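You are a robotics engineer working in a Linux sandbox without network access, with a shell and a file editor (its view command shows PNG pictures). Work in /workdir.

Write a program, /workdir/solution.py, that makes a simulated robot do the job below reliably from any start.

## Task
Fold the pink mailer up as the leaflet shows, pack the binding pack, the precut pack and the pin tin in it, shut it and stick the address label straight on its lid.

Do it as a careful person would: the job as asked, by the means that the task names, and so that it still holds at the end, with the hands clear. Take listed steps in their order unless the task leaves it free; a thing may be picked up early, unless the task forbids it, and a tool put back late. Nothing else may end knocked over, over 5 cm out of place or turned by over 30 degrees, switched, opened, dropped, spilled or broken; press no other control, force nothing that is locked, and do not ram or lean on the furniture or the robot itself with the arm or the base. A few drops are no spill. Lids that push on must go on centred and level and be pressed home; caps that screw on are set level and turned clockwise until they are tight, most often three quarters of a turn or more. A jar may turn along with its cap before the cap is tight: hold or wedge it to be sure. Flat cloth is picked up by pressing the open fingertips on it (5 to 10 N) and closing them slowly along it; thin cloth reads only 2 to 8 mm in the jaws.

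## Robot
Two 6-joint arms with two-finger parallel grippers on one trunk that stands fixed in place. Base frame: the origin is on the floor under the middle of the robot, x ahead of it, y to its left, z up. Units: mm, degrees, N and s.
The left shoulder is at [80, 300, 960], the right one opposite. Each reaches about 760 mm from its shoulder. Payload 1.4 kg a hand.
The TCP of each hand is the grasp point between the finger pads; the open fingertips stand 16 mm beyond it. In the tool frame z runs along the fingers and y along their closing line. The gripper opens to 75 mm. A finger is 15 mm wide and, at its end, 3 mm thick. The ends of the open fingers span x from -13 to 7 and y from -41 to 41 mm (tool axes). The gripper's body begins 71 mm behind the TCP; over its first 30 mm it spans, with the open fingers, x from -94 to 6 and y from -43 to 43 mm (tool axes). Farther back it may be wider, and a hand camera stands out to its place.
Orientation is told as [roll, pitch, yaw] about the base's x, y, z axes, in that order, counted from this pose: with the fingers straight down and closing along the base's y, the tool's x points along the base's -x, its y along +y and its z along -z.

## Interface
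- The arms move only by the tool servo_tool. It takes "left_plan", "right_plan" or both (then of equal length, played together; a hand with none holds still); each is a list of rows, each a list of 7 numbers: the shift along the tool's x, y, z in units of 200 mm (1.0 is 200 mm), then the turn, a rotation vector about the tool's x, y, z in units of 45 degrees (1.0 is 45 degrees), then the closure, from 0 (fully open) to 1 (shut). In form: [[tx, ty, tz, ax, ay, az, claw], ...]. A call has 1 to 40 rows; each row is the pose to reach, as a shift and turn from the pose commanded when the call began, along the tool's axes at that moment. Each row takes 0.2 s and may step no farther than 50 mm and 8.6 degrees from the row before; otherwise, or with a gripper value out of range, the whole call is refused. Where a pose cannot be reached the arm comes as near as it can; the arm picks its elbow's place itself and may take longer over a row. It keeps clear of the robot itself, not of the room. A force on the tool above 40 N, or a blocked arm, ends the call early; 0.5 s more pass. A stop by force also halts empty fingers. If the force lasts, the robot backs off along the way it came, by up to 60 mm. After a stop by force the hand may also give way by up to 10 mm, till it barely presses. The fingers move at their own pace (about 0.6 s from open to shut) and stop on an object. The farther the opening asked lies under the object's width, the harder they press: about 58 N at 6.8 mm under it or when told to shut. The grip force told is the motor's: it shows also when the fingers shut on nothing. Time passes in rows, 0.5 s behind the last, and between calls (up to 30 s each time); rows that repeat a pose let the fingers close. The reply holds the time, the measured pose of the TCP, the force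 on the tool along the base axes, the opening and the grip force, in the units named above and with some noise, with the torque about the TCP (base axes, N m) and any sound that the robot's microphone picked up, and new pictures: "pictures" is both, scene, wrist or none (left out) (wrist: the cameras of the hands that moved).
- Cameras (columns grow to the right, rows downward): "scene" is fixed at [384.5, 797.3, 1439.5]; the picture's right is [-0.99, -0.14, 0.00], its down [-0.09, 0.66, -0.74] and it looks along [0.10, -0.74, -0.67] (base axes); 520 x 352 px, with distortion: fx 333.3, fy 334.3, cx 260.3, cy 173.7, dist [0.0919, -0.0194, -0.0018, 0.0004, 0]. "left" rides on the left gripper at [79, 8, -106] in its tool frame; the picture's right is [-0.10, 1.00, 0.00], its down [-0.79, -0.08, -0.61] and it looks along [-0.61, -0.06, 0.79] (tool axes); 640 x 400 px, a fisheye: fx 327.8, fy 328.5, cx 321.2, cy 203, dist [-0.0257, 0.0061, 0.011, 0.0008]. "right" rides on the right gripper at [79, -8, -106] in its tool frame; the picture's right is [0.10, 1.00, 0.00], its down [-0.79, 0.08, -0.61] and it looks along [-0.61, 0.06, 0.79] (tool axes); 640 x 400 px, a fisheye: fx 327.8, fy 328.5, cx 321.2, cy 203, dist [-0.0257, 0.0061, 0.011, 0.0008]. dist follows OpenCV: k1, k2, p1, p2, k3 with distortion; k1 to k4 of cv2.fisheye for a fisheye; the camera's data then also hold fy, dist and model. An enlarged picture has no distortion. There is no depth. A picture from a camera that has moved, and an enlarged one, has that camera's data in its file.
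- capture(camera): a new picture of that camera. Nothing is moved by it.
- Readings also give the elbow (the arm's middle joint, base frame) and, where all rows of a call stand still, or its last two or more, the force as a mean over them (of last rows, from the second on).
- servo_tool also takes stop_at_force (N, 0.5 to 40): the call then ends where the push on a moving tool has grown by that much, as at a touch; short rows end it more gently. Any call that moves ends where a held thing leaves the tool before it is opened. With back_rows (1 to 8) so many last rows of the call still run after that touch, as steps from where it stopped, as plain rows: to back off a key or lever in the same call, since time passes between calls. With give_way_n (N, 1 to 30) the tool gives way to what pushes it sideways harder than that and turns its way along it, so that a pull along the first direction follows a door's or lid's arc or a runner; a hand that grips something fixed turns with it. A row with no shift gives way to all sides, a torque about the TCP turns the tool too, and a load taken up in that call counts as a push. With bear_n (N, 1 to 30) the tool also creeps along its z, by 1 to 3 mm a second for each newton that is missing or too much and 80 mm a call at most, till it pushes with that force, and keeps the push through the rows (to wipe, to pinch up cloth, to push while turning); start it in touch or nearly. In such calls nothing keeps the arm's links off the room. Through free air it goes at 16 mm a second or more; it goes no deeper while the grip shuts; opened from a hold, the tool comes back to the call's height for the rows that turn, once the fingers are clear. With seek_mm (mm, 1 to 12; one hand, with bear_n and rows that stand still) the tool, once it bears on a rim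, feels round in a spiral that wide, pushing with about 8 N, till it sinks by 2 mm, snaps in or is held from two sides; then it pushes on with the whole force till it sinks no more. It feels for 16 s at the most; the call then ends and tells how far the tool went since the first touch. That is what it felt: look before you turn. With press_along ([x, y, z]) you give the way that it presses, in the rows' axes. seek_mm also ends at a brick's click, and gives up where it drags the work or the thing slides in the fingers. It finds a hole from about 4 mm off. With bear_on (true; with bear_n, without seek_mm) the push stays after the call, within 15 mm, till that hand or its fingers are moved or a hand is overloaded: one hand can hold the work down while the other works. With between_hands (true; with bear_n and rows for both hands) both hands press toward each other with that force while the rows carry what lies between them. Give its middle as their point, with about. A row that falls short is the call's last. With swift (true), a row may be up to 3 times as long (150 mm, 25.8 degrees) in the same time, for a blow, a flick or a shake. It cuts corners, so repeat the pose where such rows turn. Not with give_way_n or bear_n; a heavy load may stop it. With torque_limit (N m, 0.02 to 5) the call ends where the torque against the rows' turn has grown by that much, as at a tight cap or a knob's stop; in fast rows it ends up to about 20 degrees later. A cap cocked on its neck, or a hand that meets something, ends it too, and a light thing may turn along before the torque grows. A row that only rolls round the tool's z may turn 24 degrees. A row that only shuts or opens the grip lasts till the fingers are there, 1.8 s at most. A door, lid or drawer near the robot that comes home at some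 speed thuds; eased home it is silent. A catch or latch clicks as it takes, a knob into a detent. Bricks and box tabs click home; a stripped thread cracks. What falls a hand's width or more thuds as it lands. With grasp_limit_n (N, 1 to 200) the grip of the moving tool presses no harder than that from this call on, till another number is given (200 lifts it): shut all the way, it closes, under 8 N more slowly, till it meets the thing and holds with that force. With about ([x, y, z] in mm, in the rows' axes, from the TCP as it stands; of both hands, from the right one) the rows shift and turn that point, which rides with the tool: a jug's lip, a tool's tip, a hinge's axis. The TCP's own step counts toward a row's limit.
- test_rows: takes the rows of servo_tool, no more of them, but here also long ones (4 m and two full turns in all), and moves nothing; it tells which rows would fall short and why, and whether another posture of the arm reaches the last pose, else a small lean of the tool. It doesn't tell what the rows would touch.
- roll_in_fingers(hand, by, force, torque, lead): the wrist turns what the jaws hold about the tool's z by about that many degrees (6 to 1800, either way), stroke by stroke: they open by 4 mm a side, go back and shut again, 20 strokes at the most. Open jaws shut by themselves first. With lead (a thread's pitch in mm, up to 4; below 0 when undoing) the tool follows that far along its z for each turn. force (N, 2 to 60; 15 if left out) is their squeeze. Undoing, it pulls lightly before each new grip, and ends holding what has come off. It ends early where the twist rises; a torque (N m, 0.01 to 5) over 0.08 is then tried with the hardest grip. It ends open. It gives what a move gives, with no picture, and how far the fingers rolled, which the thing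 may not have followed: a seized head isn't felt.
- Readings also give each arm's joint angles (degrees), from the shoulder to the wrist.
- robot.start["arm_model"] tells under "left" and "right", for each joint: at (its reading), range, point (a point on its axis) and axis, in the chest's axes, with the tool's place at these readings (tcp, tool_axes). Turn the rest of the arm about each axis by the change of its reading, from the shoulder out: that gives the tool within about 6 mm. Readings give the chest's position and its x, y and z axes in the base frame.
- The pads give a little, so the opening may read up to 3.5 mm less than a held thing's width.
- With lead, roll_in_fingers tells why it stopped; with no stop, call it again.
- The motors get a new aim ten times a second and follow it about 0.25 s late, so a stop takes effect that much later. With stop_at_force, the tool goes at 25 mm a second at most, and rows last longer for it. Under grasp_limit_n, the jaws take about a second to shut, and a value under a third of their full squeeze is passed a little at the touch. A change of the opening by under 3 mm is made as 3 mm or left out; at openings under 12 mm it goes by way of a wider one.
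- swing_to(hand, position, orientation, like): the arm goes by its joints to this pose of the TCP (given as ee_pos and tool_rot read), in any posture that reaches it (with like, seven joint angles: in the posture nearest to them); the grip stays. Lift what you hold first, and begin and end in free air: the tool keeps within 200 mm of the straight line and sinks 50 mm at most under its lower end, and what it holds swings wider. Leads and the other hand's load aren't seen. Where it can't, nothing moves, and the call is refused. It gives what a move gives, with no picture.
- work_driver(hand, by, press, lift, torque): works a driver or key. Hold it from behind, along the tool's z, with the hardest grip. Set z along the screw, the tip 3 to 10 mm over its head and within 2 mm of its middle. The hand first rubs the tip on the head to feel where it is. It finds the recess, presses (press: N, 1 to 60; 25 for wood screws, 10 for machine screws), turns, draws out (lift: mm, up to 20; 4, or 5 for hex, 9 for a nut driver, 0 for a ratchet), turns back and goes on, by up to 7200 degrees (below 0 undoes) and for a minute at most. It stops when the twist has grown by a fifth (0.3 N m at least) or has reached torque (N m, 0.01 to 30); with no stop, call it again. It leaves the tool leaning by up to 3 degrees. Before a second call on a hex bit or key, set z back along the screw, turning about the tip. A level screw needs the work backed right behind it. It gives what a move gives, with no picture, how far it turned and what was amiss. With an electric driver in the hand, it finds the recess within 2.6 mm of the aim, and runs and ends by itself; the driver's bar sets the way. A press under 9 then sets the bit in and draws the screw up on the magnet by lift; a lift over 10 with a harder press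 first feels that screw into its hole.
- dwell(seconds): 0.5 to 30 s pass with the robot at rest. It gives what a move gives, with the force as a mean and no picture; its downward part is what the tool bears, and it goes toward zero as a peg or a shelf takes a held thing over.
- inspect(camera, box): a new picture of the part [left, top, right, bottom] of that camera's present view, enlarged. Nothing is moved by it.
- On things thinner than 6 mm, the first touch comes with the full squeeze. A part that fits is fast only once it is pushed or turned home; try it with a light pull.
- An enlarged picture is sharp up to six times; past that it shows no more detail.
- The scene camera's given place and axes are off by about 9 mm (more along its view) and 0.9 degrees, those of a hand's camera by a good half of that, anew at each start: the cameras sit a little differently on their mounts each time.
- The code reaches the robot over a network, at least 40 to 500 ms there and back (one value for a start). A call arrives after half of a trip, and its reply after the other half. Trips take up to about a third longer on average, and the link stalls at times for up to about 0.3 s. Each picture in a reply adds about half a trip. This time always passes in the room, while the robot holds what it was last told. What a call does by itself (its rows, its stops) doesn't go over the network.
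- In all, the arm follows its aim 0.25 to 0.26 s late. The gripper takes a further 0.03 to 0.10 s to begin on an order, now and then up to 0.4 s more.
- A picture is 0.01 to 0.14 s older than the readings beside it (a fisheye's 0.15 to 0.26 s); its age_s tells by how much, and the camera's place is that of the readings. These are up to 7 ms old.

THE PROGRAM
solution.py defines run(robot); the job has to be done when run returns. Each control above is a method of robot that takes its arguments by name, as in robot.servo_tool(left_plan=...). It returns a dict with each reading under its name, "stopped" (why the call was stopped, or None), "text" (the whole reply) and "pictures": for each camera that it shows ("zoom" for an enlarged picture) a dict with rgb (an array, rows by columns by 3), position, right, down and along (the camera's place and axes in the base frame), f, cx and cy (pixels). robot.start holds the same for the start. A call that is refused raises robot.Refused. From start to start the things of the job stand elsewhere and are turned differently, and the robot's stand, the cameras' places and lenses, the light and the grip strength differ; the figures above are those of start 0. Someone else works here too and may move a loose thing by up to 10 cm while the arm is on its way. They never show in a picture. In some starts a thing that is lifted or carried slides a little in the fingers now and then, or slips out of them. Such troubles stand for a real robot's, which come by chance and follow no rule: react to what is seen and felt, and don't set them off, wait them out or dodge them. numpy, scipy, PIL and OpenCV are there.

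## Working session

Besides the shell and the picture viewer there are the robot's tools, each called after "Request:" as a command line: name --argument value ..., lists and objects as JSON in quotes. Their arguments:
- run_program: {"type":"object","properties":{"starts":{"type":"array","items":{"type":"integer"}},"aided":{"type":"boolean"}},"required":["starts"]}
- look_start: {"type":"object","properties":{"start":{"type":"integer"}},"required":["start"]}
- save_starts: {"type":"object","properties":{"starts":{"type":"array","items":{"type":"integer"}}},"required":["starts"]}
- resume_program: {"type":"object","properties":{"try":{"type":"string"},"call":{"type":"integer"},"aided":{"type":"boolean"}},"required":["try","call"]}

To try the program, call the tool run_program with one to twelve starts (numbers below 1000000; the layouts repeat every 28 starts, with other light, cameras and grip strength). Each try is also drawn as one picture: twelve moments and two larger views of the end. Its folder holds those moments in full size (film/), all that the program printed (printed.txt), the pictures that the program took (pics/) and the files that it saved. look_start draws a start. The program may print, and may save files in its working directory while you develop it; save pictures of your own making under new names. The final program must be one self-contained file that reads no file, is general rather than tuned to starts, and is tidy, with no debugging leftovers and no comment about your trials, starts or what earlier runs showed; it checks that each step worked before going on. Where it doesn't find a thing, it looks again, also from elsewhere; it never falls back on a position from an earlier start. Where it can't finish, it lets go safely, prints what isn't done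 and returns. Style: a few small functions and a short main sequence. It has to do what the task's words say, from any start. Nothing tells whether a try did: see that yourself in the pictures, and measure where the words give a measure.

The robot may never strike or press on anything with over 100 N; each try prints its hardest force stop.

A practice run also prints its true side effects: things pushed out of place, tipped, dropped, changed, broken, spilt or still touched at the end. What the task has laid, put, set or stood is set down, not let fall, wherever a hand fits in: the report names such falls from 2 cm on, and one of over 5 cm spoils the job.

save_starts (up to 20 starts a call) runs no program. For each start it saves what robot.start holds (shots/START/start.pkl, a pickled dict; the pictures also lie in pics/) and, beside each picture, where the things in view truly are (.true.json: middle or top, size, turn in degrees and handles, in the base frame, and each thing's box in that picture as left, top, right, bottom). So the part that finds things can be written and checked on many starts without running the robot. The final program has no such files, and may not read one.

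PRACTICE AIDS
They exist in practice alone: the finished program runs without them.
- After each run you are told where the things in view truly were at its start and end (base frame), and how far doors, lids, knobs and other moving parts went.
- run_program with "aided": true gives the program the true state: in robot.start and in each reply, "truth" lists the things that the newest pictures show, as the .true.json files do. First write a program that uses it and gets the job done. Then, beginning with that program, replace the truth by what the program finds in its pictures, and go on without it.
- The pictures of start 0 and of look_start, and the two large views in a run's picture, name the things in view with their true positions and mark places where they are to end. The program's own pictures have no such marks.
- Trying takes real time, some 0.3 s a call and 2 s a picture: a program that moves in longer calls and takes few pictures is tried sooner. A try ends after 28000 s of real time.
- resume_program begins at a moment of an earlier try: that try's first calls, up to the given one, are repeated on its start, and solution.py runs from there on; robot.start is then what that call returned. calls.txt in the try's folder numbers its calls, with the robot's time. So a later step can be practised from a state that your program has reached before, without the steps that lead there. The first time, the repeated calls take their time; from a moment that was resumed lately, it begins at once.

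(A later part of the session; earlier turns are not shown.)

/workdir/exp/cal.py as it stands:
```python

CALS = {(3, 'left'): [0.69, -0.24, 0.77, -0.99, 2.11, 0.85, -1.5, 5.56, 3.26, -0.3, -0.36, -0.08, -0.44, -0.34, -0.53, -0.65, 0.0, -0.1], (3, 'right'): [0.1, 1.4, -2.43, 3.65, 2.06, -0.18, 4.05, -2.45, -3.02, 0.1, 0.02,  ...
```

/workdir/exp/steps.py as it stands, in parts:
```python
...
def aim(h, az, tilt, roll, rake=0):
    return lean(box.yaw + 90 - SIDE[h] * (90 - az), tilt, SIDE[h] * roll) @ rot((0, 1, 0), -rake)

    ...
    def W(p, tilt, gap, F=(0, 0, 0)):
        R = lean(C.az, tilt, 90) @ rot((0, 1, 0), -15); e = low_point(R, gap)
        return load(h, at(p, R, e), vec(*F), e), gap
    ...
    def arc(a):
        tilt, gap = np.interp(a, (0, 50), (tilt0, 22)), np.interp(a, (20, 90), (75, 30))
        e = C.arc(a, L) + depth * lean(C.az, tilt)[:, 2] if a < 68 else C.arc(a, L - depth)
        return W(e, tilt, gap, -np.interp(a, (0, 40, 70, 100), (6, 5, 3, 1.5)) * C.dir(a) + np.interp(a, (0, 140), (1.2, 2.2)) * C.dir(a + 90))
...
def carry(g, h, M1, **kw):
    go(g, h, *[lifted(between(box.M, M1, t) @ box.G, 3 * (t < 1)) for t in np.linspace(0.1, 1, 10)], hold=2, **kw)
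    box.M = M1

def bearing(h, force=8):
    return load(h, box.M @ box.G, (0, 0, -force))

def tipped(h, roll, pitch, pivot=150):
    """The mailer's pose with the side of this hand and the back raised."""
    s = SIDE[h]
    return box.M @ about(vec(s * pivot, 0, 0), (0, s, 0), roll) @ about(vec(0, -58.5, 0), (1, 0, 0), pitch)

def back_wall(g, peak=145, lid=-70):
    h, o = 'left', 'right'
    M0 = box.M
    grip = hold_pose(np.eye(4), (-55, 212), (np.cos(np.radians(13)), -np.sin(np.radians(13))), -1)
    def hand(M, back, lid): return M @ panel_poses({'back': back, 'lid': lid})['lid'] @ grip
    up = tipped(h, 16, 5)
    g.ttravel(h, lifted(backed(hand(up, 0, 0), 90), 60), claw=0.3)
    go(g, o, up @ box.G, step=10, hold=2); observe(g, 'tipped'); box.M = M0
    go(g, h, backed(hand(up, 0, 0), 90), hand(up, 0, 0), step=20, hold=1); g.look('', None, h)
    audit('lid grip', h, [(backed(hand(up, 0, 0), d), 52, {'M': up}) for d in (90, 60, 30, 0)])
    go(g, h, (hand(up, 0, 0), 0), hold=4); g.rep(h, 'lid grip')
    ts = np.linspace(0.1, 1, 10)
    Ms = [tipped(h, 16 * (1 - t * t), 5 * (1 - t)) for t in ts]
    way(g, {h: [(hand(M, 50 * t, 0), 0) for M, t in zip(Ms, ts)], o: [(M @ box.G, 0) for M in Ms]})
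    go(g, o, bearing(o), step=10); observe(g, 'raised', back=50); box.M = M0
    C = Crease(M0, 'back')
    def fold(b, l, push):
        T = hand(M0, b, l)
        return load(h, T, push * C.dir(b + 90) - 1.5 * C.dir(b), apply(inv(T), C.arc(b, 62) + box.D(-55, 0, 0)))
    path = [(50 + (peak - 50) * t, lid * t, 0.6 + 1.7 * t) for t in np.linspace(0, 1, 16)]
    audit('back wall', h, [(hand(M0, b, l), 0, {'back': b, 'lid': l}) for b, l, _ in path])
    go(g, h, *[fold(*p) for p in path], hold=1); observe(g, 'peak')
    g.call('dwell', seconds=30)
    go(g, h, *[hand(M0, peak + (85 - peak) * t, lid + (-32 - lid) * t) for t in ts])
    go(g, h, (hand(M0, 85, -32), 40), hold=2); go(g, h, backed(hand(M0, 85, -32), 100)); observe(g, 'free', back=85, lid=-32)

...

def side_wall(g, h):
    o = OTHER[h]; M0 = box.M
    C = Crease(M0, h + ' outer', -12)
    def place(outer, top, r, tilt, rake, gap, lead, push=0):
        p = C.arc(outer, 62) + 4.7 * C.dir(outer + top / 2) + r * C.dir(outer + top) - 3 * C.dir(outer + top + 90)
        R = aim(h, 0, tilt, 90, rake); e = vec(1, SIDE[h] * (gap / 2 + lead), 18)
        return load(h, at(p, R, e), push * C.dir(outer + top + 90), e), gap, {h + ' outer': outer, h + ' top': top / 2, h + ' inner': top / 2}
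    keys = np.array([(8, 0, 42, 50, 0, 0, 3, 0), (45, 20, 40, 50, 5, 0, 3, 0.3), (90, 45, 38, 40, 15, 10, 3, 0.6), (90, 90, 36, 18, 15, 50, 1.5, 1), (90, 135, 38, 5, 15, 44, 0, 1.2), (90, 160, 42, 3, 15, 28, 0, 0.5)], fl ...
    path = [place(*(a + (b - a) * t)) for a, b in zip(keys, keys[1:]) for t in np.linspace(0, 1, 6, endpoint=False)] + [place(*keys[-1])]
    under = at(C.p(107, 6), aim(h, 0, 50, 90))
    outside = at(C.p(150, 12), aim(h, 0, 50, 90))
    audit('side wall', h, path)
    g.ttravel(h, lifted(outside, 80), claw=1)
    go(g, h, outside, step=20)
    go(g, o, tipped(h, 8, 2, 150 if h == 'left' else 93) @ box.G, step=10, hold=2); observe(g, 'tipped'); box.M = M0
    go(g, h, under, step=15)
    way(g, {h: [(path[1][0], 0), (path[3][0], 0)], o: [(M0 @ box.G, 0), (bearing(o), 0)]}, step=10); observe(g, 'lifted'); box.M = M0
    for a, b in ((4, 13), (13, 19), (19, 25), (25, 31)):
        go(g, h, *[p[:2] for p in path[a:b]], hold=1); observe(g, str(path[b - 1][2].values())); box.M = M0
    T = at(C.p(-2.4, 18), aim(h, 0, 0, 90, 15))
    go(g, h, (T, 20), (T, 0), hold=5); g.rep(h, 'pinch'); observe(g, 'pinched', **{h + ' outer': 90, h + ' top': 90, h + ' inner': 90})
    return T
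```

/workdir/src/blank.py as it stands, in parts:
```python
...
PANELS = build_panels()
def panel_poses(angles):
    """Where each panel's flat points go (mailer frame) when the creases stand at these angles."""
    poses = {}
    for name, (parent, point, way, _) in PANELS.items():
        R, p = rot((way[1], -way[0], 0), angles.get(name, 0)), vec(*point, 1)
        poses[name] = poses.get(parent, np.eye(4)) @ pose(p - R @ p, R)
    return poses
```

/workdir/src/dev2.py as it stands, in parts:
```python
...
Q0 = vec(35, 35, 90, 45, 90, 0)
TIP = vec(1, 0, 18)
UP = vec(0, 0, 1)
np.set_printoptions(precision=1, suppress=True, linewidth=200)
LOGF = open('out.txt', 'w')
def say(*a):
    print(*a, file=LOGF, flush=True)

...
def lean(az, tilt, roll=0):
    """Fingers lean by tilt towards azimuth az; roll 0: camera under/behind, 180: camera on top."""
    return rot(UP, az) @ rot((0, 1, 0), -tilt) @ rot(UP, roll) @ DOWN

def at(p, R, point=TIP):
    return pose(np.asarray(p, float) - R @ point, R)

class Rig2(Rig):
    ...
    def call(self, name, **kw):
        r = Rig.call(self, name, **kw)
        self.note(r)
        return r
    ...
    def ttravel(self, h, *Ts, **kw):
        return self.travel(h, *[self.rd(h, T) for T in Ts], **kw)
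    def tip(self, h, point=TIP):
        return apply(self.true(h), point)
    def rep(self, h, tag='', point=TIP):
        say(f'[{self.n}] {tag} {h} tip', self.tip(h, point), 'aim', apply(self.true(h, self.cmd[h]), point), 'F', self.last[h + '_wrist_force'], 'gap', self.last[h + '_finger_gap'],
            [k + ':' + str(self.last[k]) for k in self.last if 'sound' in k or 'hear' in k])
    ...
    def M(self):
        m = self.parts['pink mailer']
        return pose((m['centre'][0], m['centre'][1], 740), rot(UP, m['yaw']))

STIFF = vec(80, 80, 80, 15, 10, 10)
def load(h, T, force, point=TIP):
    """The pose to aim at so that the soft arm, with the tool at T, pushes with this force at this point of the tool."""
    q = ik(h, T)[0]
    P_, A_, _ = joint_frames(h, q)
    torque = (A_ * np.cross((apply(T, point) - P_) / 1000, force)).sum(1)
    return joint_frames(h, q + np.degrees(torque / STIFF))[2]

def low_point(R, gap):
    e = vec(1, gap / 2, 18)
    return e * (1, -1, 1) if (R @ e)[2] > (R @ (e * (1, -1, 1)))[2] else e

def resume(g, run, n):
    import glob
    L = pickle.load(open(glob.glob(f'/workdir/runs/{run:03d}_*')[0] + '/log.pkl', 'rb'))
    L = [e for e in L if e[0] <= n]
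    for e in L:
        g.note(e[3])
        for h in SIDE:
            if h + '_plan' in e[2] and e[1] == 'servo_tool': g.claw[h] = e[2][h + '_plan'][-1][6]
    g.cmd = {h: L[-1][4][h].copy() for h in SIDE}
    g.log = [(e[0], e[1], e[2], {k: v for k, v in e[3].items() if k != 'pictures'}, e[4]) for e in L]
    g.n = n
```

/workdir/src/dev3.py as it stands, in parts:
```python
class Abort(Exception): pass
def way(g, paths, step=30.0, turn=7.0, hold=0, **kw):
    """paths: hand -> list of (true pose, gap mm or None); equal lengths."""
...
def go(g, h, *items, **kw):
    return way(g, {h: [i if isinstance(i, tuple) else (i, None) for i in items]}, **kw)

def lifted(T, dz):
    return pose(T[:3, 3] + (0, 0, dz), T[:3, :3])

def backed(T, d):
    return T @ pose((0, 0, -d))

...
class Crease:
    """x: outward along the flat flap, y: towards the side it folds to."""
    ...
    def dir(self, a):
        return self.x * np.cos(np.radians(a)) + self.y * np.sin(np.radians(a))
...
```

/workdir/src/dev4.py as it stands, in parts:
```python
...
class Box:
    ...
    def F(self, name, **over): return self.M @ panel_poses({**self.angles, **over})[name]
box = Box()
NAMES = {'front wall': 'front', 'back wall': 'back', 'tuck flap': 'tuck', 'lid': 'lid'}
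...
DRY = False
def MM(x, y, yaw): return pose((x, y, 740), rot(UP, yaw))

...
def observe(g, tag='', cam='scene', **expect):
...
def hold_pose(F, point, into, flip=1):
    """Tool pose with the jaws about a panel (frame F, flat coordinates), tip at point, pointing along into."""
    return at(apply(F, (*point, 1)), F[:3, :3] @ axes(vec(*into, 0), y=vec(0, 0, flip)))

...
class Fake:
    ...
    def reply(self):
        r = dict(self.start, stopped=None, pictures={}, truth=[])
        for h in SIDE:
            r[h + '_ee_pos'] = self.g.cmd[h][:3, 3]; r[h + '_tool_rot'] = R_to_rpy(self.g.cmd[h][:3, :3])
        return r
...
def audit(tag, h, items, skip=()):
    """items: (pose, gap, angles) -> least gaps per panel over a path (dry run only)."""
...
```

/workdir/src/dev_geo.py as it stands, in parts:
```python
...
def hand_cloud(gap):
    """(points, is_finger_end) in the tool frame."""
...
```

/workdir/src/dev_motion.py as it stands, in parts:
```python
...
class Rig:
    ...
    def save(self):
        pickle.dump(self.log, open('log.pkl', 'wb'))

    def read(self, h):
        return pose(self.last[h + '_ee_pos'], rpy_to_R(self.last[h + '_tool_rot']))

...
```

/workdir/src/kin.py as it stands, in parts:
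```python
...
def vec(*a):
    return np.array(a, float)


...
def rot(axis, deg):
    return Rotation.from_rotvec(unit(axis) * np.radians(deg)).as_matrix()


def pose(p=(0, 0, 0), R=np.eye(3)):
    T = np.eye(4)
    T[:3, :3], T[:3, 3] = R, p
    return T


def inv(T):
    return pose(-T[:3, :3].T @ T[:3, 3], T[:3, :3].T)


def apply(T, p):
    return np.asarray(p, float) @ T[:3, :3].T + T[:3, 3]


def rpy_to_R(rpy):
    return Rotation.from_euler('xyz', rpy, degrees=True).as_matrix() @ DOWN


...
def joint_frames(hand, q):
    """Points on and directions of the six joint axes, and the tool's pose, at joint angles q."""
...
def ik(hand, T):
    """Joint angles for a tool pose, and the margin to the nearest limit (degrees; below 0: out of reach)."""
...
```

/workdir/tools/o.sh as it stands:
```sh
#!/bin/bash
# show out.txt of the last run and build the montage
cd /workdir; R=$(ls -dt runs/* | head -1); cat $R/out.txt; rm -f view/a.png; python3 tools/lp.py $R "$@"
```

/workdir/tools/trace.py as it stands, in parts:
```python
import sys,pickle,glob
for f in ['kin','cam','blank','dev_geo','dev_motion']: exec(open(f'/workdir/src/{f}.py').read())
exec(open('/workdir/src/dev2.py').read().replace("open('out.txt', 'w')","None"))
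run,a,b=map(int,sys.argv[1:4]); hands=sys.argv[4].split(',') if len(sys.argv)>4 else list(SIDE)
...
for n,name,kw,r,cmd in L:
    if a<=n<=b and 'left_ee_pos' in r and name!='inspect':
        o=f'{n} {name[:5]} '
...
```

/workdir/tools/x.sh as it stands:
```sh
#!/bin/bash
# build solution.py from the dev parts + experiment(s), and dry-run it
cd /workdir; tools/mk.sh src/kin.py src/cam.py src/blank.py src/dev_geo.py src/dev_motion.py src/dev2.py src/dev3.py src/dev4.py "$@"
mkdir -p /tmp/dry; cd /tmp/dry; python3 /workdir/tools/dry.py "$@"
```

View /workdir/view/a.png

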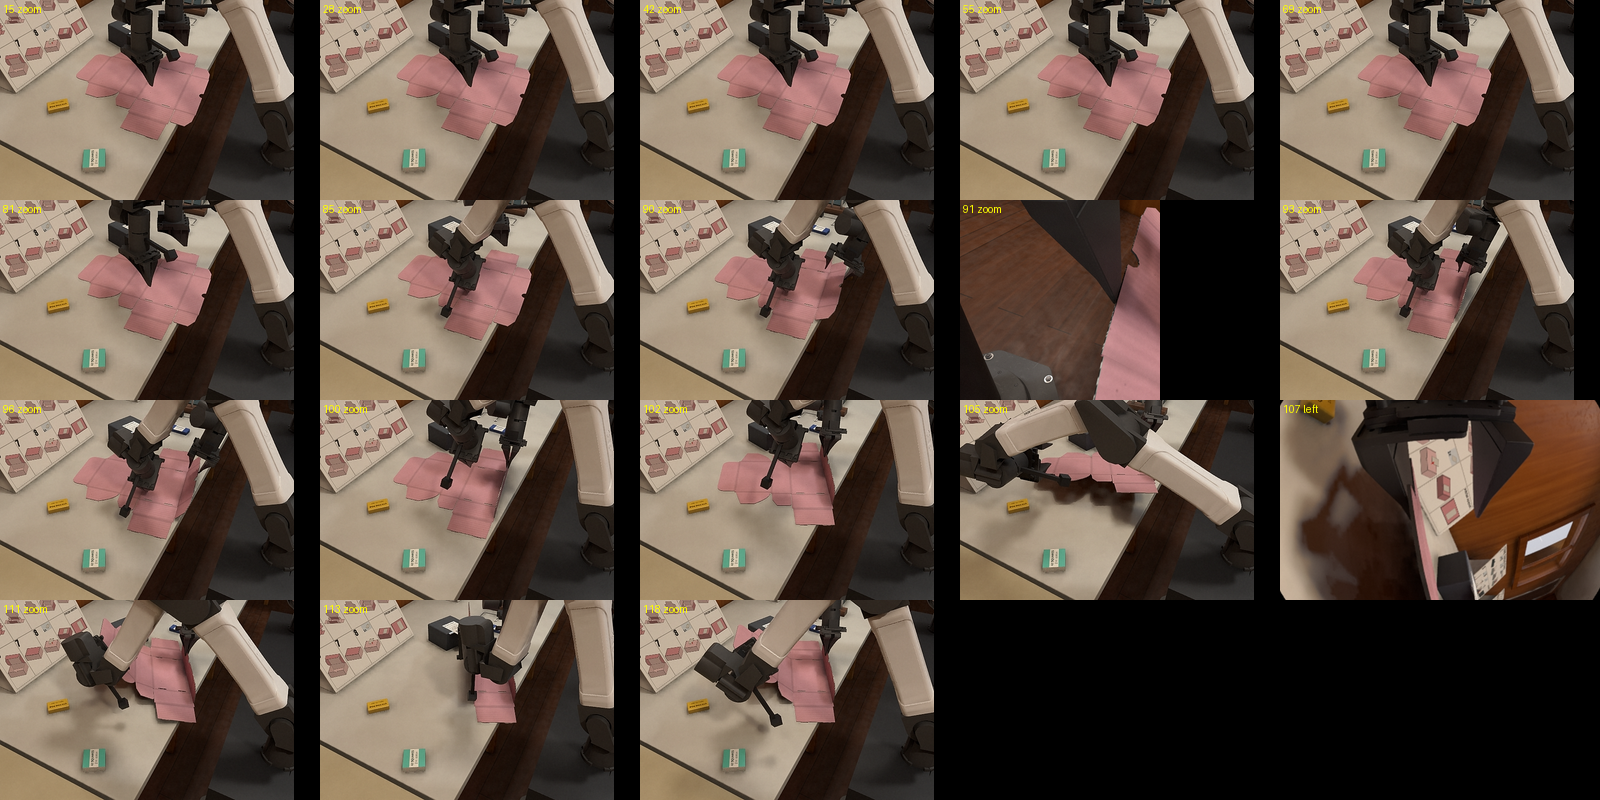

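```bash
cd /workdir
cat >> src/dev4.py <<'EOF'

def compliance(h, T, point=TIP):
    P_, A_, _ = joint_frames(h, ik(h, T)[0])
    J = np.cross(A_, apply(T, point) - P_)
    return J.T @ (J / STIFF[:, None]) / 1000

def steer(g, h, items, F=None, limit=10, gain=0.6, point=TIP, extra=None, **kw):
    """items: (pose, gap, directions); the push along these directions grows until the tip keeps up."""
    f = np.zeros(len(items[0][2])) if F is None else np.array(F, float)
    for k, (T, gap, D) in enumerate(items):
        D = np.array(D)
        go(g, h, (load(h, T, f @ D + (0 if extra is None else extra[k]), point), gap), **kw)
        e = D @ (apply(T, point) - g.tip(h, point))
        if DRY: continue
        f = f + gain * np.linalg.solve(D @ compliance(h, T, point) @ D.T, e)
        f *= min(1, limit / (np.linalg.norm(f) + 1e-9))
    say('      steer e', e, 'f', f)
    return f
EOF
cat > exp/e21.py <<'EOF'
RESUME = (34, 108)
def main(g):
    h, o = 'left', 'right'
    M0 = MM(405, 6, -62); box.M = M0; box.angles = {'front': 88}
    box.G = inv(M0) @ hold_pose(box.F('front', front=88), (62, -90), (-np.sin(np.radians(25)), np.cos(np.radians(25))), -1)
    grip = hold_pose(np.eye(4), (-55, 212), (np.cos(np.radians(13)), -np.sin(np.radians(13))), -1)
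    def hand(M, back, lid): return M @ panel_poses({'back': back, 'lid': lid})['lid'] @ grip
    ts = np.linspace(0.2, 1, 5)
    Ms = [tipped(h, 16 * (1 - t), 5 + 12 * t) for t in ts]
    way(g, {h: [(hand(M, 0, 0), 0) for M in Ms], o: [(tipped(h, 16 * (1 - t), 5 * (1 - t)) @ box.G, 0) for t in ts]}, hold=1); observe(g, 'level'); box.M = M0
    G = M0 @ box.G
    go(g, o, (G, 70), hold=2); observe(g, 'let go'); box.M = M0
    R = lean(box.yaw + 90, 4, 90) @ rot((0, 1, 0), -15); e = vec(1, -35, 18)
    if (R @ e)[:2] @ box.D(0, 1, 0)[:2] < 0: e = e * (1, -1, 1)
    R = rot(box.D(1, 0, 0), -6) @ G[:3, :3]
    e = low_point(R, 70); say(e, box.M[:3, :3].T @ R @ e)
    H = at(box.W(45, -15, 2), R, e)
    go(g, o, lifted(H, 25), step=15)
    way(g, {h: [(hand(M0, 55, -25), 0)], o: [(load(o, H, (0, 0, -20), e), 70)]}, step=8, hold=1); observe(g, 'pressed'); box.M = M0
    D = [box.D(0, 1, 0), UP]
    f = None
    for keys in ([(55, -30), (62, -38), (70, -46)], [(80, -52), (90, -58), (100, -62)], [(110, -66), (120, -70), (130, -72)], [(138, -72), (143, -72), (143, -72)]):
        f = steer(g, h, [(hand(M0, b, l), 0, D) for b, l in keys], f); observe(g, str(keys[-1])); g.rep(h); box.M = M0
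    audit('back wall', h, [(hand(M0, b, l), 0, {'back': b, 'lid': l}) for b, l in ((55, -25), (90, -58), (143, -72))])
    g.call('dwell', seconds=30)
    go(g, h, *[hand(M0, 143 + (85 - 143) * t, -72 + (-35 + 72) * t) for t in ts])
    go(g, h, (hand(M0, 85, -35), 40), hold=2); go(g, h, backed(hand(M0, 85, -35), 100)); observe(g, 'free', back=85, lid=-32)
EOF
tools/x.sh exp/steps.py exp/e21.py
```

```text
[  1. -35.  18.] [ -6.7  33.7 -19.1]
      steer e [-0.   0.1] f [0. 0.]
      steer e [-0.   0.1] f [0. 0.]
      steer e [-0.   0.1] f [0. 0.]
      steer e [-0.   0.1] f [0. 0.]
   audit back wall left {'lid': (-1, -1), 'tuck': (-1, -1), 'left wing': (0, -1)}
```

Request:
resume_program --try "034_start19" --call 108 --aided true

```text
start 19: the program ran to its end; ended at 260 s after 28 calls; force stops 0; side effects: swap box is still touched; swap box front is still touched; picture: runs/035_start19/film.png
truly, at the start (base frame, mm): pink mailer middle [411.0, 90.0, 741.0], turned -89.0 degrees; binding pack middle [485.0, -311.0, 748.0], turned 176.0 degrees; pink mailer inside top [415.0, 90.0, 742.0], turned -89.0 degrees; precut pack middle [427.0, 412.0, 748.0], turned -58.0 degrees; pin tin middle [625.0, 305.0, 748.0], turned 48.0 degrees; address label middle [595.0, -123.0, 815.0], turned -109.0 degrees; pink mailer left front ear middle [321.0, 205.0, 741.0], turned to -0.0 degrees (shut 90.0, open 0.0); pink mailer right front ear middle [324.0, -28.0, 741.0], turned to -0.0 degrees (shut 90.0, open 0.0); pink mailer left outer wall middle [409.0, 214.0, 741.0], turned to -0.0 degrees (shut 90.0, open 0.0); pink mailer left wall top middle [409.0, 247.0, 741.0], turned to 0.0 degrees (shut 90.0, open 0.0); pink mailer right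 wall top middle [413.0, -68.0, 741.0], turned to 0.0 degrees (shut 90.0, open 0.0); pink mailer right inner wall middle [413.0, -101.0, 741.0], turned to 0.0 degrees (shut 90.0, open 0.0); pink mailer front wall middle [321.0, 88.0, 741.0], turned to 0.0 degrees (shut 90.0, open 0.0); pink mailer right outer wall middle [412.0, -35.0, 741.0], turned to -0.0 degrees (shut 90.0, open 0.0); pink mailer left inner wall middle [408.0, 280.0, 741.0], turned to 0.0 degrees (shut 90.0, open 0.0); pink mailer left back ear middle [497.0, 208.0, 741.0], turned to 0.0 degrees (shut 90.0, open 0.0)
truly, at the end (base frame, mm): pink mailer middle [409.0, -2.0, 741.0], turned -64.0 degrees; binding pack middle [485.0, -311.0, 748.0], turned 176.0 degrees; pink mailer inside top [413.0, 0.0, 742.0], turned -64.0 degrees; precut pack middle [427.0, 412.0, 748.0], turned -58.0 degrees; pin tin middle [625.0, 305.0, 748.0], turned 48.0 degrees; address label middle [595.0, -123.0, 815.0], turned -109.0 degrees; pink mailer front wall middle [335.0, -39.0, 759.0], turned to 36.3 degrees (shut 90.0, open 0.0); pink mailer right front ear middle [387.0, -143.0, 758.0], turned to -0.5 degrees (shut 90.0, open 0.0); pink mailer left lid wing middle [469.0, 149.0, 837.0], turned to -0.2 degrees (shut 90.0, open 0.0); pink mailer right outer wall middle [465.0, -113.0, 741.0], turned to 0.0 degrees (shut 90.0, open 0.0); pink mailer right wall top middle [479.0, -143.0, 741.0], turned to 1.2 degrees (shut 90.0, open 0.0); pink mailer back wall middle [468.0, 28.0, 771.0], turned to 75.4 degrees (shut 90.0, open 0.0); pink mailer left back ear middle [418.0, 133.0, 769.0], turned to -5.8 degrees (shut 90.0, open 0.0); pink mailer right back ear middle [522.0, -76.0, 769.0], turned to -5.8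 degrees (shut 90.0, open 0.0); pink mailer right inner wall middle [494.0, -172.0, 742.0], turned to 1.2 degrees (shut 90.0, open 0.0); pink mailer left front ear middle [283.0, 66.0, 758.0], turned to 0.0 degrees (shut 90.0, open 0.0)
truly, parts that move: pink mailer left front ear turns from 90 (shut) to 0 (open) degrees: -0 at the start, -0 to -0 on the way, 0 at the end; pink mailer right front ear turns from 90 (shut) to 0 (open) degrees: -0 at the start, -0.5 to 0.2 on the way, -0.5 at the end; pink mailer left outer wall turns from 90 (shut) to 0 (open) degrees: -0 at the start, -0 to 0.1 on the way, 0.1 at the end; pink mailer left wall top turns from 90 (shut) to 0 (open) degrees: 0 at the start, 0 to 0.1 on the way, 0.1 at the end; pink mailer right wall top turns from 90 (shut) to 0 (open) degrees: 0 at the start, 0 to 9.5 on the way, 1.2 at the end; pink mailer right inner wall turns from 90 (shut) to 0 (open) degrees: 0 at the start, 0 to 4.4 on the way, 1.2 at the end; pink mailer front wall turns from 90 (shut) to 0 (open) degrees: 0 at the start, 0 to 99.3 on the way, 36.3 at the end; pink mailer right outer wall turns from 90 (shut) to 0 (open) degrees: -0 at the start, -0 to 1.9 on the way, 0 at the end
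```

```bash
cd /workdir && tools/o.sh 4 0.6
```

```text
[110] level [407, -2, 754] -63 tilt 12 front=99 lid=2 back?=5
[112] let go [407, -2, 754] -63 tilt 13 front=63 lid=3 back=4
[  1. -35.  18.] [ -6.7  33.7 -19.1]
[115] pressed [406, -1, 741] -62 tilt 0 front=33 lid=3 back=31
      steer e [-14.1  -2.1] f [-4.1  0.8]
[119] (70, -46) [406, -1, 741] -62 tilt 0 front=32 tuck=-2 lid=-16 back=46
[119]  left tip [534.7 139.9 838.5] aim [511.5 125.  839.5] F [7.6, 4.3, -2.5] gap 1.6 []
      steer e [-1.1 -8.5] f [-7.  -2.3]
[123] (100, -62) [408, -1, 741] -63 tilt 0 lw=-2 front=36 lid=-57 back=97
[123]  left tip [486.6 110.2 866.9] aim [448.5  95.3 853.7] F [4.4, 3.3, 2.9] gap 1.2 []
      steer e [7.6 2.4] f [-3.6 -0.8]
[127] (130, -72) [408, -1, 741] -63 tilt 0 lw=-2 front=36 lid=-81 lbe=-3 back=139 rbe=-3
[127]  left tip [431.   83.9 863.7] aim [412.7  76.1 859.4] F [0.2, 2.4, 3.9] gap 1.2 []
      steer e [ 3.2 -2.6] f [-2.4 -1.7]
[131] (143, -72) [408, -1, 741] -63 tilt 0 front=36 lid=-72 lbe=-17 back=145 rbe=-17
[131]  left tip [409.7  72.9 867.4] aim [395.1  66.8 856.4] F [-1.1, 4.1, -0.3] gap 1.2 []
[136] free [409, -2, 741] -64 tilt 0 front=36 lid?=-37 lbe=-6 back=75 rbe=-6
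8 (1412, 480)
```

View /workdir/view/a.png

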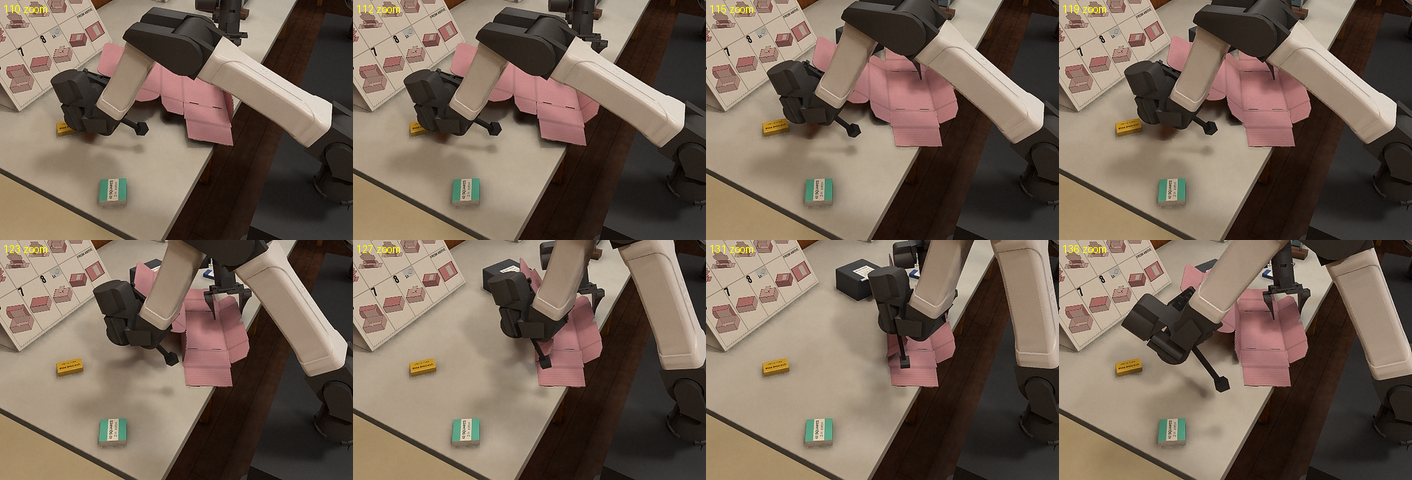

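```bash
cd /workdir
python3 - <<'EOF'
s=open('/workdir/exp/steps.py').read()
a=s.index('def back_wall'); b=s.index('def side_wall')
s=s[:a]+'''LID_GRIP = hold_pose(np.eye(4), (-55, 212), (np.cos(np.radians(13)), -np.sin(np.radians(13))), -1)
def lid_hand(M, back, lid): return M @ panel_poses({'back': back, 'lid': lid})['lid'] @ LID_GRIP

def take_lid(g):
    h, o = 'left', 'right'
    M0 = box.M; up = tipped(h, 16, 5); T = lid_hand(up, 0, 0)
    g.ttravel(h, lifted(backed(T, 90), 60), claw=0.3)
    go(g, o, up @ box.G, step=10, hold=2); observe(g, 'tipped'); box.M = M0
    go(g, h, backed(T, 90), T, step=20, hold=1)
    go(g, h, (T, 0), hold=4); g.rep(h, 'lid grip')

def back_wall(g, peak=152):
    h, o = 'left', 'right'; M0 = box.M
    ts = np.linspace(0.1, 1, 10)
    Ms = [tipped(h, 16 * (1 - t * t), 5 * (1 - t)) for t in ts]
    way(g, {h: [(lid_hand(M, 55 * t, -28 * t), 0) for M, t in zip(Ms, ts)], o: [(M @ box.G, 0) for M in Ms]})
    go(g, o, bearing(o, 12), step=10); observe(g, 'raised', back=50); box.M = M0
    D = [box.D(0, 1, 0), UP]; f = None
    for keys in ([(55, -32), (62, -40), (70, -48)], [(80, -52), (90, -58), (100, -62)], [(110, -66), (120, -70), (130, -72)], [(140, -74), (peak - 4, -75), (peak, -75), (peak, -75)]):
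        f = steer(g, h, [(lid_hand(M0, b, l), 0, D) for b, l in keys], f); observe(g, str(keys[-1])); box.M = M0
    g.call('dwell', seconds=30)
    go(g, h, *[lid_hand(M0, peak + (90 - peak) * t, -75 + 55 * t) for t in ts], hold=1); observe(g, 'back'); box.M = M0
    go(g, h, (lid_hand(M0, 90, -20), 50), hold=2); go(g, h, backed(lid_hand(M0, 90, -20), 100)); observe(g, 'free', back=85, lid=-25)

def ear(g, h, wall, peak=150, r=40):
    name = f'{h} {wall} ear'
    C = Crease(box.M, name, {'front': -58.5 - 32, 'back': 58.5 + 22}[wall], box.angles)
    def R(a):
        if wall == 'back': return aim(h, np.interp(a, (30, 140), (-5, 40)), 45, 90)
        return aim(h, 0, 15, np.interp(a, (0, 140), (145, 70)))
    def T(a, behind=5): return at(C.arc(a, r, behind), R(a))
    entry = [backed(T(0, 20), 90), T(0, 20)]
    angles = np.linspace(0, peak, 11)
    leave = [T(peak - 30), T(70), backed(T(70), 70)]
    audit(name, h, [(backed(entry[1], d), 0, {}) for d in (0, 30, 60, 90)] + [(T(a), 0, {name: a}) for a in angles])
    g.ttravel(h, lifted(entry[0], 40), claw=1)
    go(g, h, *entry, step=20); M0 = box.M
    f = steer(g, h, [(T(a), 0, [C.dir(a + 90)]) for a in angles[:6]], limit=4); observe(g, name); box.M = M0
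    steer(g, h, [(T(a), 0, [C.dir(a + 90)]) for a in (*angles[6:], peak)], f, limit=4); observe(g, name); box.M = M0
    go(g, h, *leave, lifted(leave[-1], 40)); observe(g, 'free', **{name: 85}); box.M = M0

'''+s[b:]
open('/workdir/exp/steps.py','w').write(s)
EOF
cat > exp/e21.py <<'EOF'
RESUME = (34, 108)
def flat(): box.M = MM(*box.M[:2, 3], box.yaw)
def main(g):
    M0 = MM(405, 10, -62); box.M = M0; box.angles = {'front': 88}
    box.G = inv(M0) @ hold_pose(box.F('front', front=88), (62, -90), (-np.sin(np.radians(25)), np.cos(np.radians(25))), -1)
    back_wall(g)
    if box.angles['back'] < 60: raise Abort()
    flat(); carry(g, 'right', MM(450, 50, -72)); go(g, 'right', bearing('right'), step=10); observe(g, 'carried'); flat()
    ear(g, 'left', 'front')
    ear(g, 'left', 'back')
    side_wall(g, 'left')
EOF
tools/x.sh exp/steps.py exp/e21.py
```

```text
      steer e [-0.   0.1] f [0. 0.]
      steer e [-0.   0.1] f [0. 0.]
      steer e [-0.   0.1] f [0. 0.]
      steer e [-0.   0.1] f [0. 0.]
   audit left front ear left {'left front ear': (0, 6), 'left wing': (50, 3)}
      steer e [-0.1] f [0.]
      steer e [0.] f [0.]
   audit left back ear left {'left back ear': (0, 6), 'left wing': (16, 1), 'left front ear': (9, 3), 'back': (8, 8)}
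      steer e [-0.] f [0.]
      steer e [-0.] f [0.]
   audit side wall left {'left inner': (0, 0), 'left top': (4, 0), 'left outer': (7, 2), 'left front ear': (8, 4)}
```

Request:
resume_program --try "034_start19" --call 108 --aided true

```text
start 19: the program ran to its end; ended at 331 s after 82 calls; force stops 0; side effects: swap box front is still touched; swap box left inner is still touched; picture: runs/036_start19/film.png
truly, at the start (base frame, mm): pink mailer middle [411.0, 90.0, 741.0], turned -89.0 degrees; binding pack middle [485.0, -311.0, 748.0], turned 176.0 degrees; pink mailer inside top [415.0, 90.0, 742.0], turned -89.0 degrees; precut pack middle [427.0, 412.0, 748.0], turned -58.0 degrees; pin tin middle [625.0, 305.0, 748.0], turned 48.0 degrees; address label middle [595.0, -123.0, 815.0], turned -109.0 degrees; pink mailer left front ear middle [321.0, 205.0, 741.0], turned to -0.0 degrees (shut 90.0, open 0.0); pink mailer right front ear middle [324.0, -28.0, 741.0], turned to -0.0 degrees (shut 90.0, open 0.0); pink mailer left outer wall middle [409.0, 214.0, 741.0], turned to -0.0 degrees (shut 90.0, open 0.0); pink mailer left wall top middle [409.0, 247.0, 741.0], turned to 0.0 degrees (shut 90.0, open 0.0); pink mailer right wall top middle [413.0, -68.0, 741.0], turned to 0.0 degrees (shut 90.0, open 0.0); pink mailer right inner wall middle [413.0, -101.0, 741.0], turned to 0.0 degrees (shut 90.0, open 0.0); pink mailer front wall middle [321.0, 88.0, 741.0], turned to 0.0 degrees (shut 90.0, open 0.0); pink mailer right outer wall middle [412.0, -35.0, 741.0], turned to -0.0 degrees (shut 90.0, open 0.0); pink mailer left inner wall middle [408.0, 280.0, 741.0], turned to 0.0 degrees (shut 90.0, open 0.0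); pink mailer left back ear middle [497.0, 208.0, 741.0], turned to 0.0 degrees (shut 90.0, open 0.0)
truly, at the end (base frame, mm): pink mailer middle [455.0, 41.0, 741.0], turned -73.0 degrees; binding pack middle [485.0, -311.0, 748.0], turned 176.0 degrees; pink mailer inside top [459.0, 42.0, 742.0], turned -73.0 degrees; precut pack middle [427.0, 412.0, 748.0], turned -58.0 degrees; pin tin middle [625.0, 305.0, 748.0], turned 48.0 degrees; address label middle [595.0, -123.0, 815.0], turned -109.0 degrees; pink mailer left inner wall middle [436.0, 105.0, 789.0], turned to 104.2 degrees (shut 90.0, open 0.0); pink mailer left wall top middle [429.0, 130.0, 805.0], turned to 22.6 degrees (shut 90.0, open 0.0); pink mailer left outer wall middle [428.0, 130.0, 772.0], turned to 89.5 degrees (shut 90.0, open 0.0); pink mailer left front ear middle [396.0, 118.0, 772.0], turned to 89.5 degrees (shut 90.0, open 0.0); pink mailer right front ear middle [432.0, -89.0, 770.0], turned to -0.3 degrees (shut 90.0, open 0.0); pink mailer left back ear middle [468.0, 140.0, 776.0], turned to 89.4 degrees (shut 90.0, open 0.0); pink mailer front wall middle [398.0, 23.0, 772.0], turned to 87.2 degrees (shut 90.0, open 0.0); pink mailer back wall middle [519.0, 60.0, 771.0], turned to 74.7 degrees (shut 90.0, open 0.0); pink mailer right outer wall middle [491.0, -79.0, 741.0], turned to 0.1 degrees (shut 90.0, open 0.0); pink mailer right wall top middle [501.0, -110.0, 741.0], turned to 0.1 degrees (shut 90.0, open 0.0)
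truly, parts that move: pink mailer left front ear turns from 90 (shut) to 0 (open) degrees: -0 at the start, -0 to 147.5 on the way, 89.5 at the end; pink mailer right front ear turns from 90 (shut) to 0 (open) degrees: -0 at the start, -0.5 to 0.1 on the way, -0.3 at the end; pink mailer left outer wall turns from 90 (shut) to 0 (open) degrees: -0 at the start, -0 to 90.6 on the way, 89.5 at the end; pink mailer left wall top turns from 90 (shut) to 0 (open) degrees: 0 at the start, 0 to 48.6 on the way, 22.6 at the end; pink mailer right wall top turns from 90 (shut) to 0 (open) degrees: 0 at the start, 0 to 9 on the way, 0.1 at the end; pink mailer right inner wall turns from 90 (shut) to 0 (open) degrees: 0 at the start, 0 to 4.4 on the way, 1.3 at the end; pink mailer front wall turns from 90 (shut) to 0 (open) degrees: 0 at the start, 0 to 100.4 on the way, 87.2 at the end; pink mailer right outer wall turns from 90 (shut) to 0 (open) degrees: -0 at the start, -0 to 1.8 on the way, 0.1 at the end
```

```bash
cd /workdir && tools/o.sh 6 0.5
```

```text
[111] raised [400, -2, 753] -62 tilt 12 front=100 lid=8 back?=5
      steer e [-17.6  -5.4] f [-4.5 -1.8]
[115] (70, -48) [399, -2, 752] -61 tilt 11 front=100 lid=3 back?=5
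      steer e [-13.3  -9.7] f [-9.4 -3.4]
[119] (100, -62) [399, -3, 741] -62 tilt 0 lw=-2 front=90 lid=-22 back=67
      steer e [17.  7.] f [-4.5 -2.2]
[123] (130, -72) [400, -3, 741] -63 tilt 0 lw=-2 front=90 lid=-87 lbe=-5 back=143 rbe=-5
      steer e [ 6.1 -4.4] f [-1.  -4.5]
[128] (152, -75) [400, -3, 741] -63 tilt 0 lw=-2 front=90 lid=-73 lbe=-20 back=150 rbe=-20
[131] back [402, -3, 741] -64 tilt 0 front=90 lid=-18 lbe=-12 back=89 rbe=-12
[134] free [402, -3, 741] -64 tilt 0 front=90 lid?=-32 lbe=-12 back=80 rbe=-12
[137] carried [453, 43, 741] -73 tilt 0 front=88 lid?=-32 lbe=-12 back=80 rbe=-12
      steer e [-0.8] f [0.7]
[146] left front ear [453, 43, 741] -73 tilt 0 front=88 lid?=-40 lbe=-12 back=80 lfe=72 rbe?=-12
      steer e [-0.] f [0.6]
[153] left front ear [453, 43, 741] -73 tilt 0 front=88 lid?=-40 lbe=-12 back=80 lfe=147 rbe?=-12
[155] free [453, 43, 741] -73 tilt 0 front=88 lid?=-40 lbe?=-12 back=80 lfe=79 rbe=-12
      steer e [0.3] f [0.8]
[164] left back ear [453, 43, 741] -73 tilt 0 front=88 lid?=-40 lbe=68 back?=80 lfe=79 rbe?=-12
      steer e [-0.5] f [0.4]
[171] left back ear [453, 43, 741] -73 tilt 0 front=88 lid?=-40 lbe=147 back=72 lfe=79 rbe?=-12
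[173] free [453, 43, 741] -73 tilt 0 front=88 lid?=-40 lbe=78 back?=72 lfe=79 rbe?=-12
[177] tipped [456, 40, 759] -73 tilt 7 front=85 lid?=-40 ro=2 rt=4 lbe?=78 back=72 lfe?=79 rbe=-11
[180] lifted [455, 41, 741] -73 tilt 0 front=87 lid?=-40 lbe=78 back?=72 lo=22 lt=9 li=8 lfe=79 rbe=-10
[182] dict_values([np.float64(90.0), np.float64(22.5), np.float64(22.5)]) [455, 41, 741] -73 tilt 0 front=87 lid?=-40 lbe=92 back=73 lo=90 lt=25 li=14 lfe?=90 rbe=-10
[184] dict_values([np.float64(90.0), np.float64(45.0), np.float64(45.0)]) [455, 41, 741] -73 tilt 0 front=87 lid?=-40 lbe=97 back=73 lo=90 lt=49 li=32 lfe?=90 rbe=-10
[186] dict_values([np.float64(90.0), np.float64(67.5), np.float64(67.5)]) [455, 41, 741] -73 tilt 0 front=87 lid?=-40 lbe=92 back=73 lo=91 lt=26 li=92 lfe?=90 rbe=-10
[188] dict_values([np.float64(90.0), np.float64(80.0), np.float64(80.0)]) [455, 41, 741] -73 tilt 0 front=87 lid?=-40 lbe=91 back=74 lo=90 lt=22 li=102 lfe?=90 rbe=-10
[189] pinch left tip [432.8  95.9 783.8] aim [415.  126.4 758.9] F [0.0, -2.5, 4.4] gap 0.0 []
[190] pinched [455, 41, 741] -73 tilt 0 front=87 lid?=-40 lbe=89 back=75 lo=90 lt=22 li=104 lfe?=90 rbe=-10
21 (1764, 800)
```

View /workdir/view/a.png

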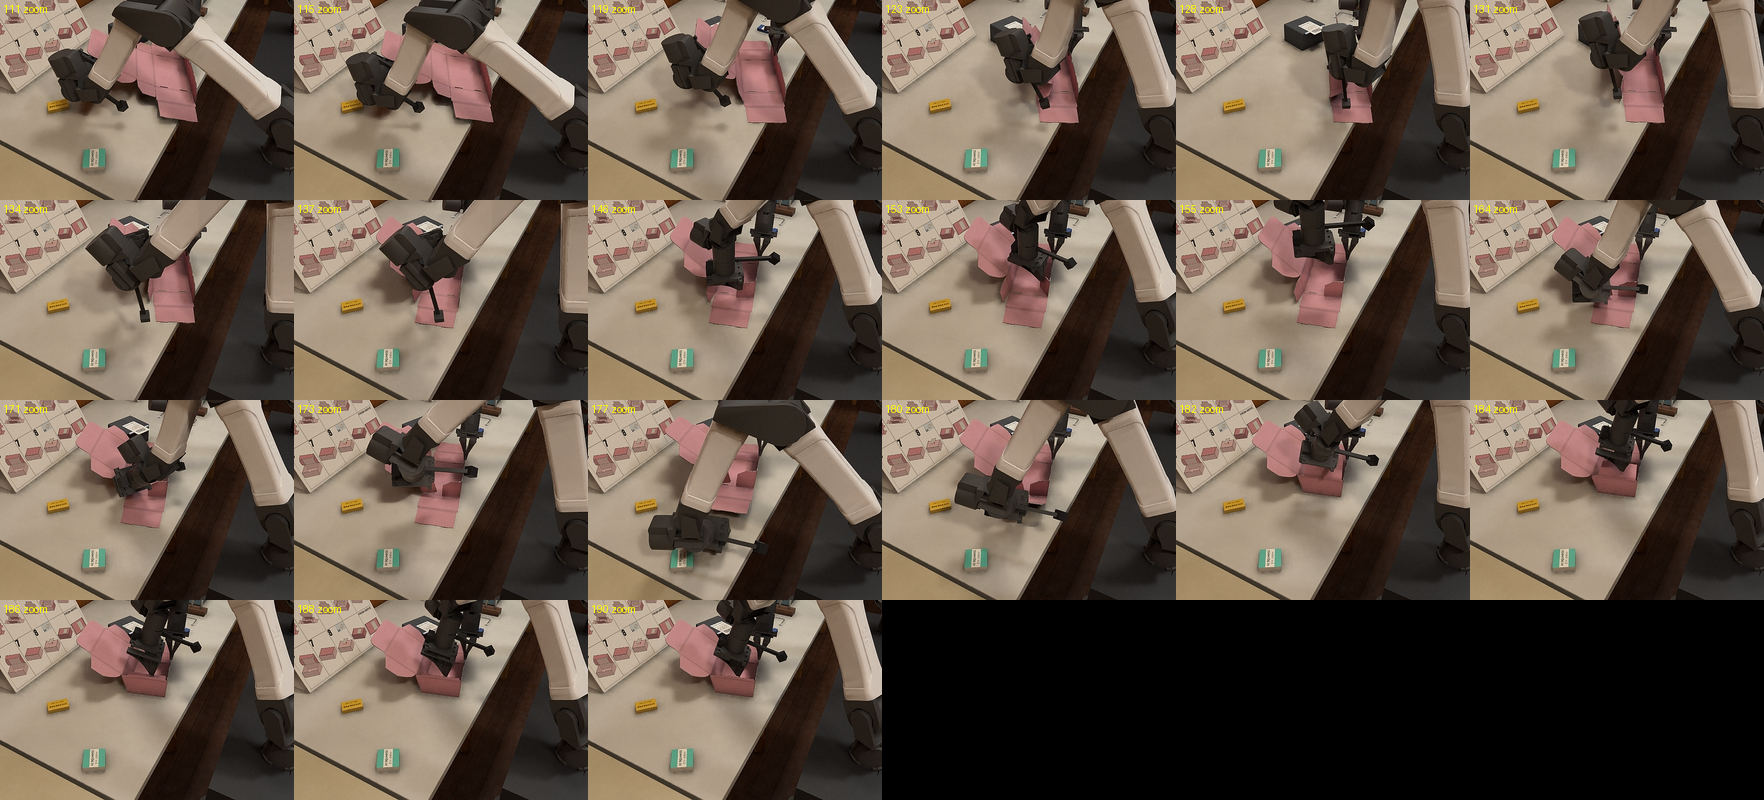

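```bash
cd /workdir
cat > tools/side.py <<'EOF'
# side view (u-z or v-z) of the hand and the card at logged calls: side.py RUN hand plane calls...
import sys,pickle,glob
from PIL import Image, ImageDraw
for f in ['kin','cam','blank','dev_geo','dev_motion']: exec(open(f'/workdir/src/{f}.py').read())
exec(open('/workdir/src/dev2.py').read().replace("open('out.txt', 'w')","None"))
exec(open('/workdir/src/dev4.py').read())
run=int(sys.argv[1]);h=sys.argv[2];ax={'u':0,'v':1}[sys.argv[3][0]];c0=float(sys.argv[3][1:] or 0);calls=list(map(int,sys.argv[4:]))
d=glob.glob(f'/workdir/runs/{run:03d}_*')[0];L=pickle.load(open(d+'/log.pkl','rb'));s=int(d.split('start')[1])
def true(h,T):
    x=np.array(CALS[s,h]);q=ik(h,T)[0];return joint_frames(h,q+x[:6]+x[12:18]*np.radians(q-Q0))[2]
parts={};ims=[];S=2.0
for n,name,kw,r,cmd in L:
    for t in r.get('truth') or []: parts[t['name'].replace('pink mailer ','')]=t
    if 'left_ee_pos' in r: last=r
    if n in calls:
        m=parts['pink mailer'];M=MM(*m['centre'][:2],m['yaw']);A={NAMES[k]:t['now'] for k,t in parts.items() if k in NAMES}
        im=Image.new('RGB',(400,400),'white');D=ImageDraw.Draw(im)
        px=lambda p:(200+(p[ax]-c0)*S,390-p[2]*S)
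        for k,T in panel_poses(A).items():
            q=[px(apply(T,(*p,1))) for p in PANELS[k][3]];D.line(q+q[:1],fill=(220,60,120))
        for T,col in ((true(h,cmd[h]),(170,200,255)),(true(h,pose(last[h+'_ee_pos'],rpy_to_R(last[h+'_tool_rot']))),(0,0,0))):
            for p in apply(inv(M)@T,hand_cloud(last[h+'_finger_gap'])[0]): x,y=px(p);D.rectangle((x,y,x+1,y+1),fill=col)
        D.text((3,3),str(n),fill='blue');ims.append(im)
M=Image.new('RGB',(400*len(ims),400))
for k,i in enumerate(ims): M.paste(i,(400*k,0))
M.save('/workdir/view/a.png')
EOF
python3 tools/side.py 36 left u-90 182 184 186 188
```

```text
(no output)
```

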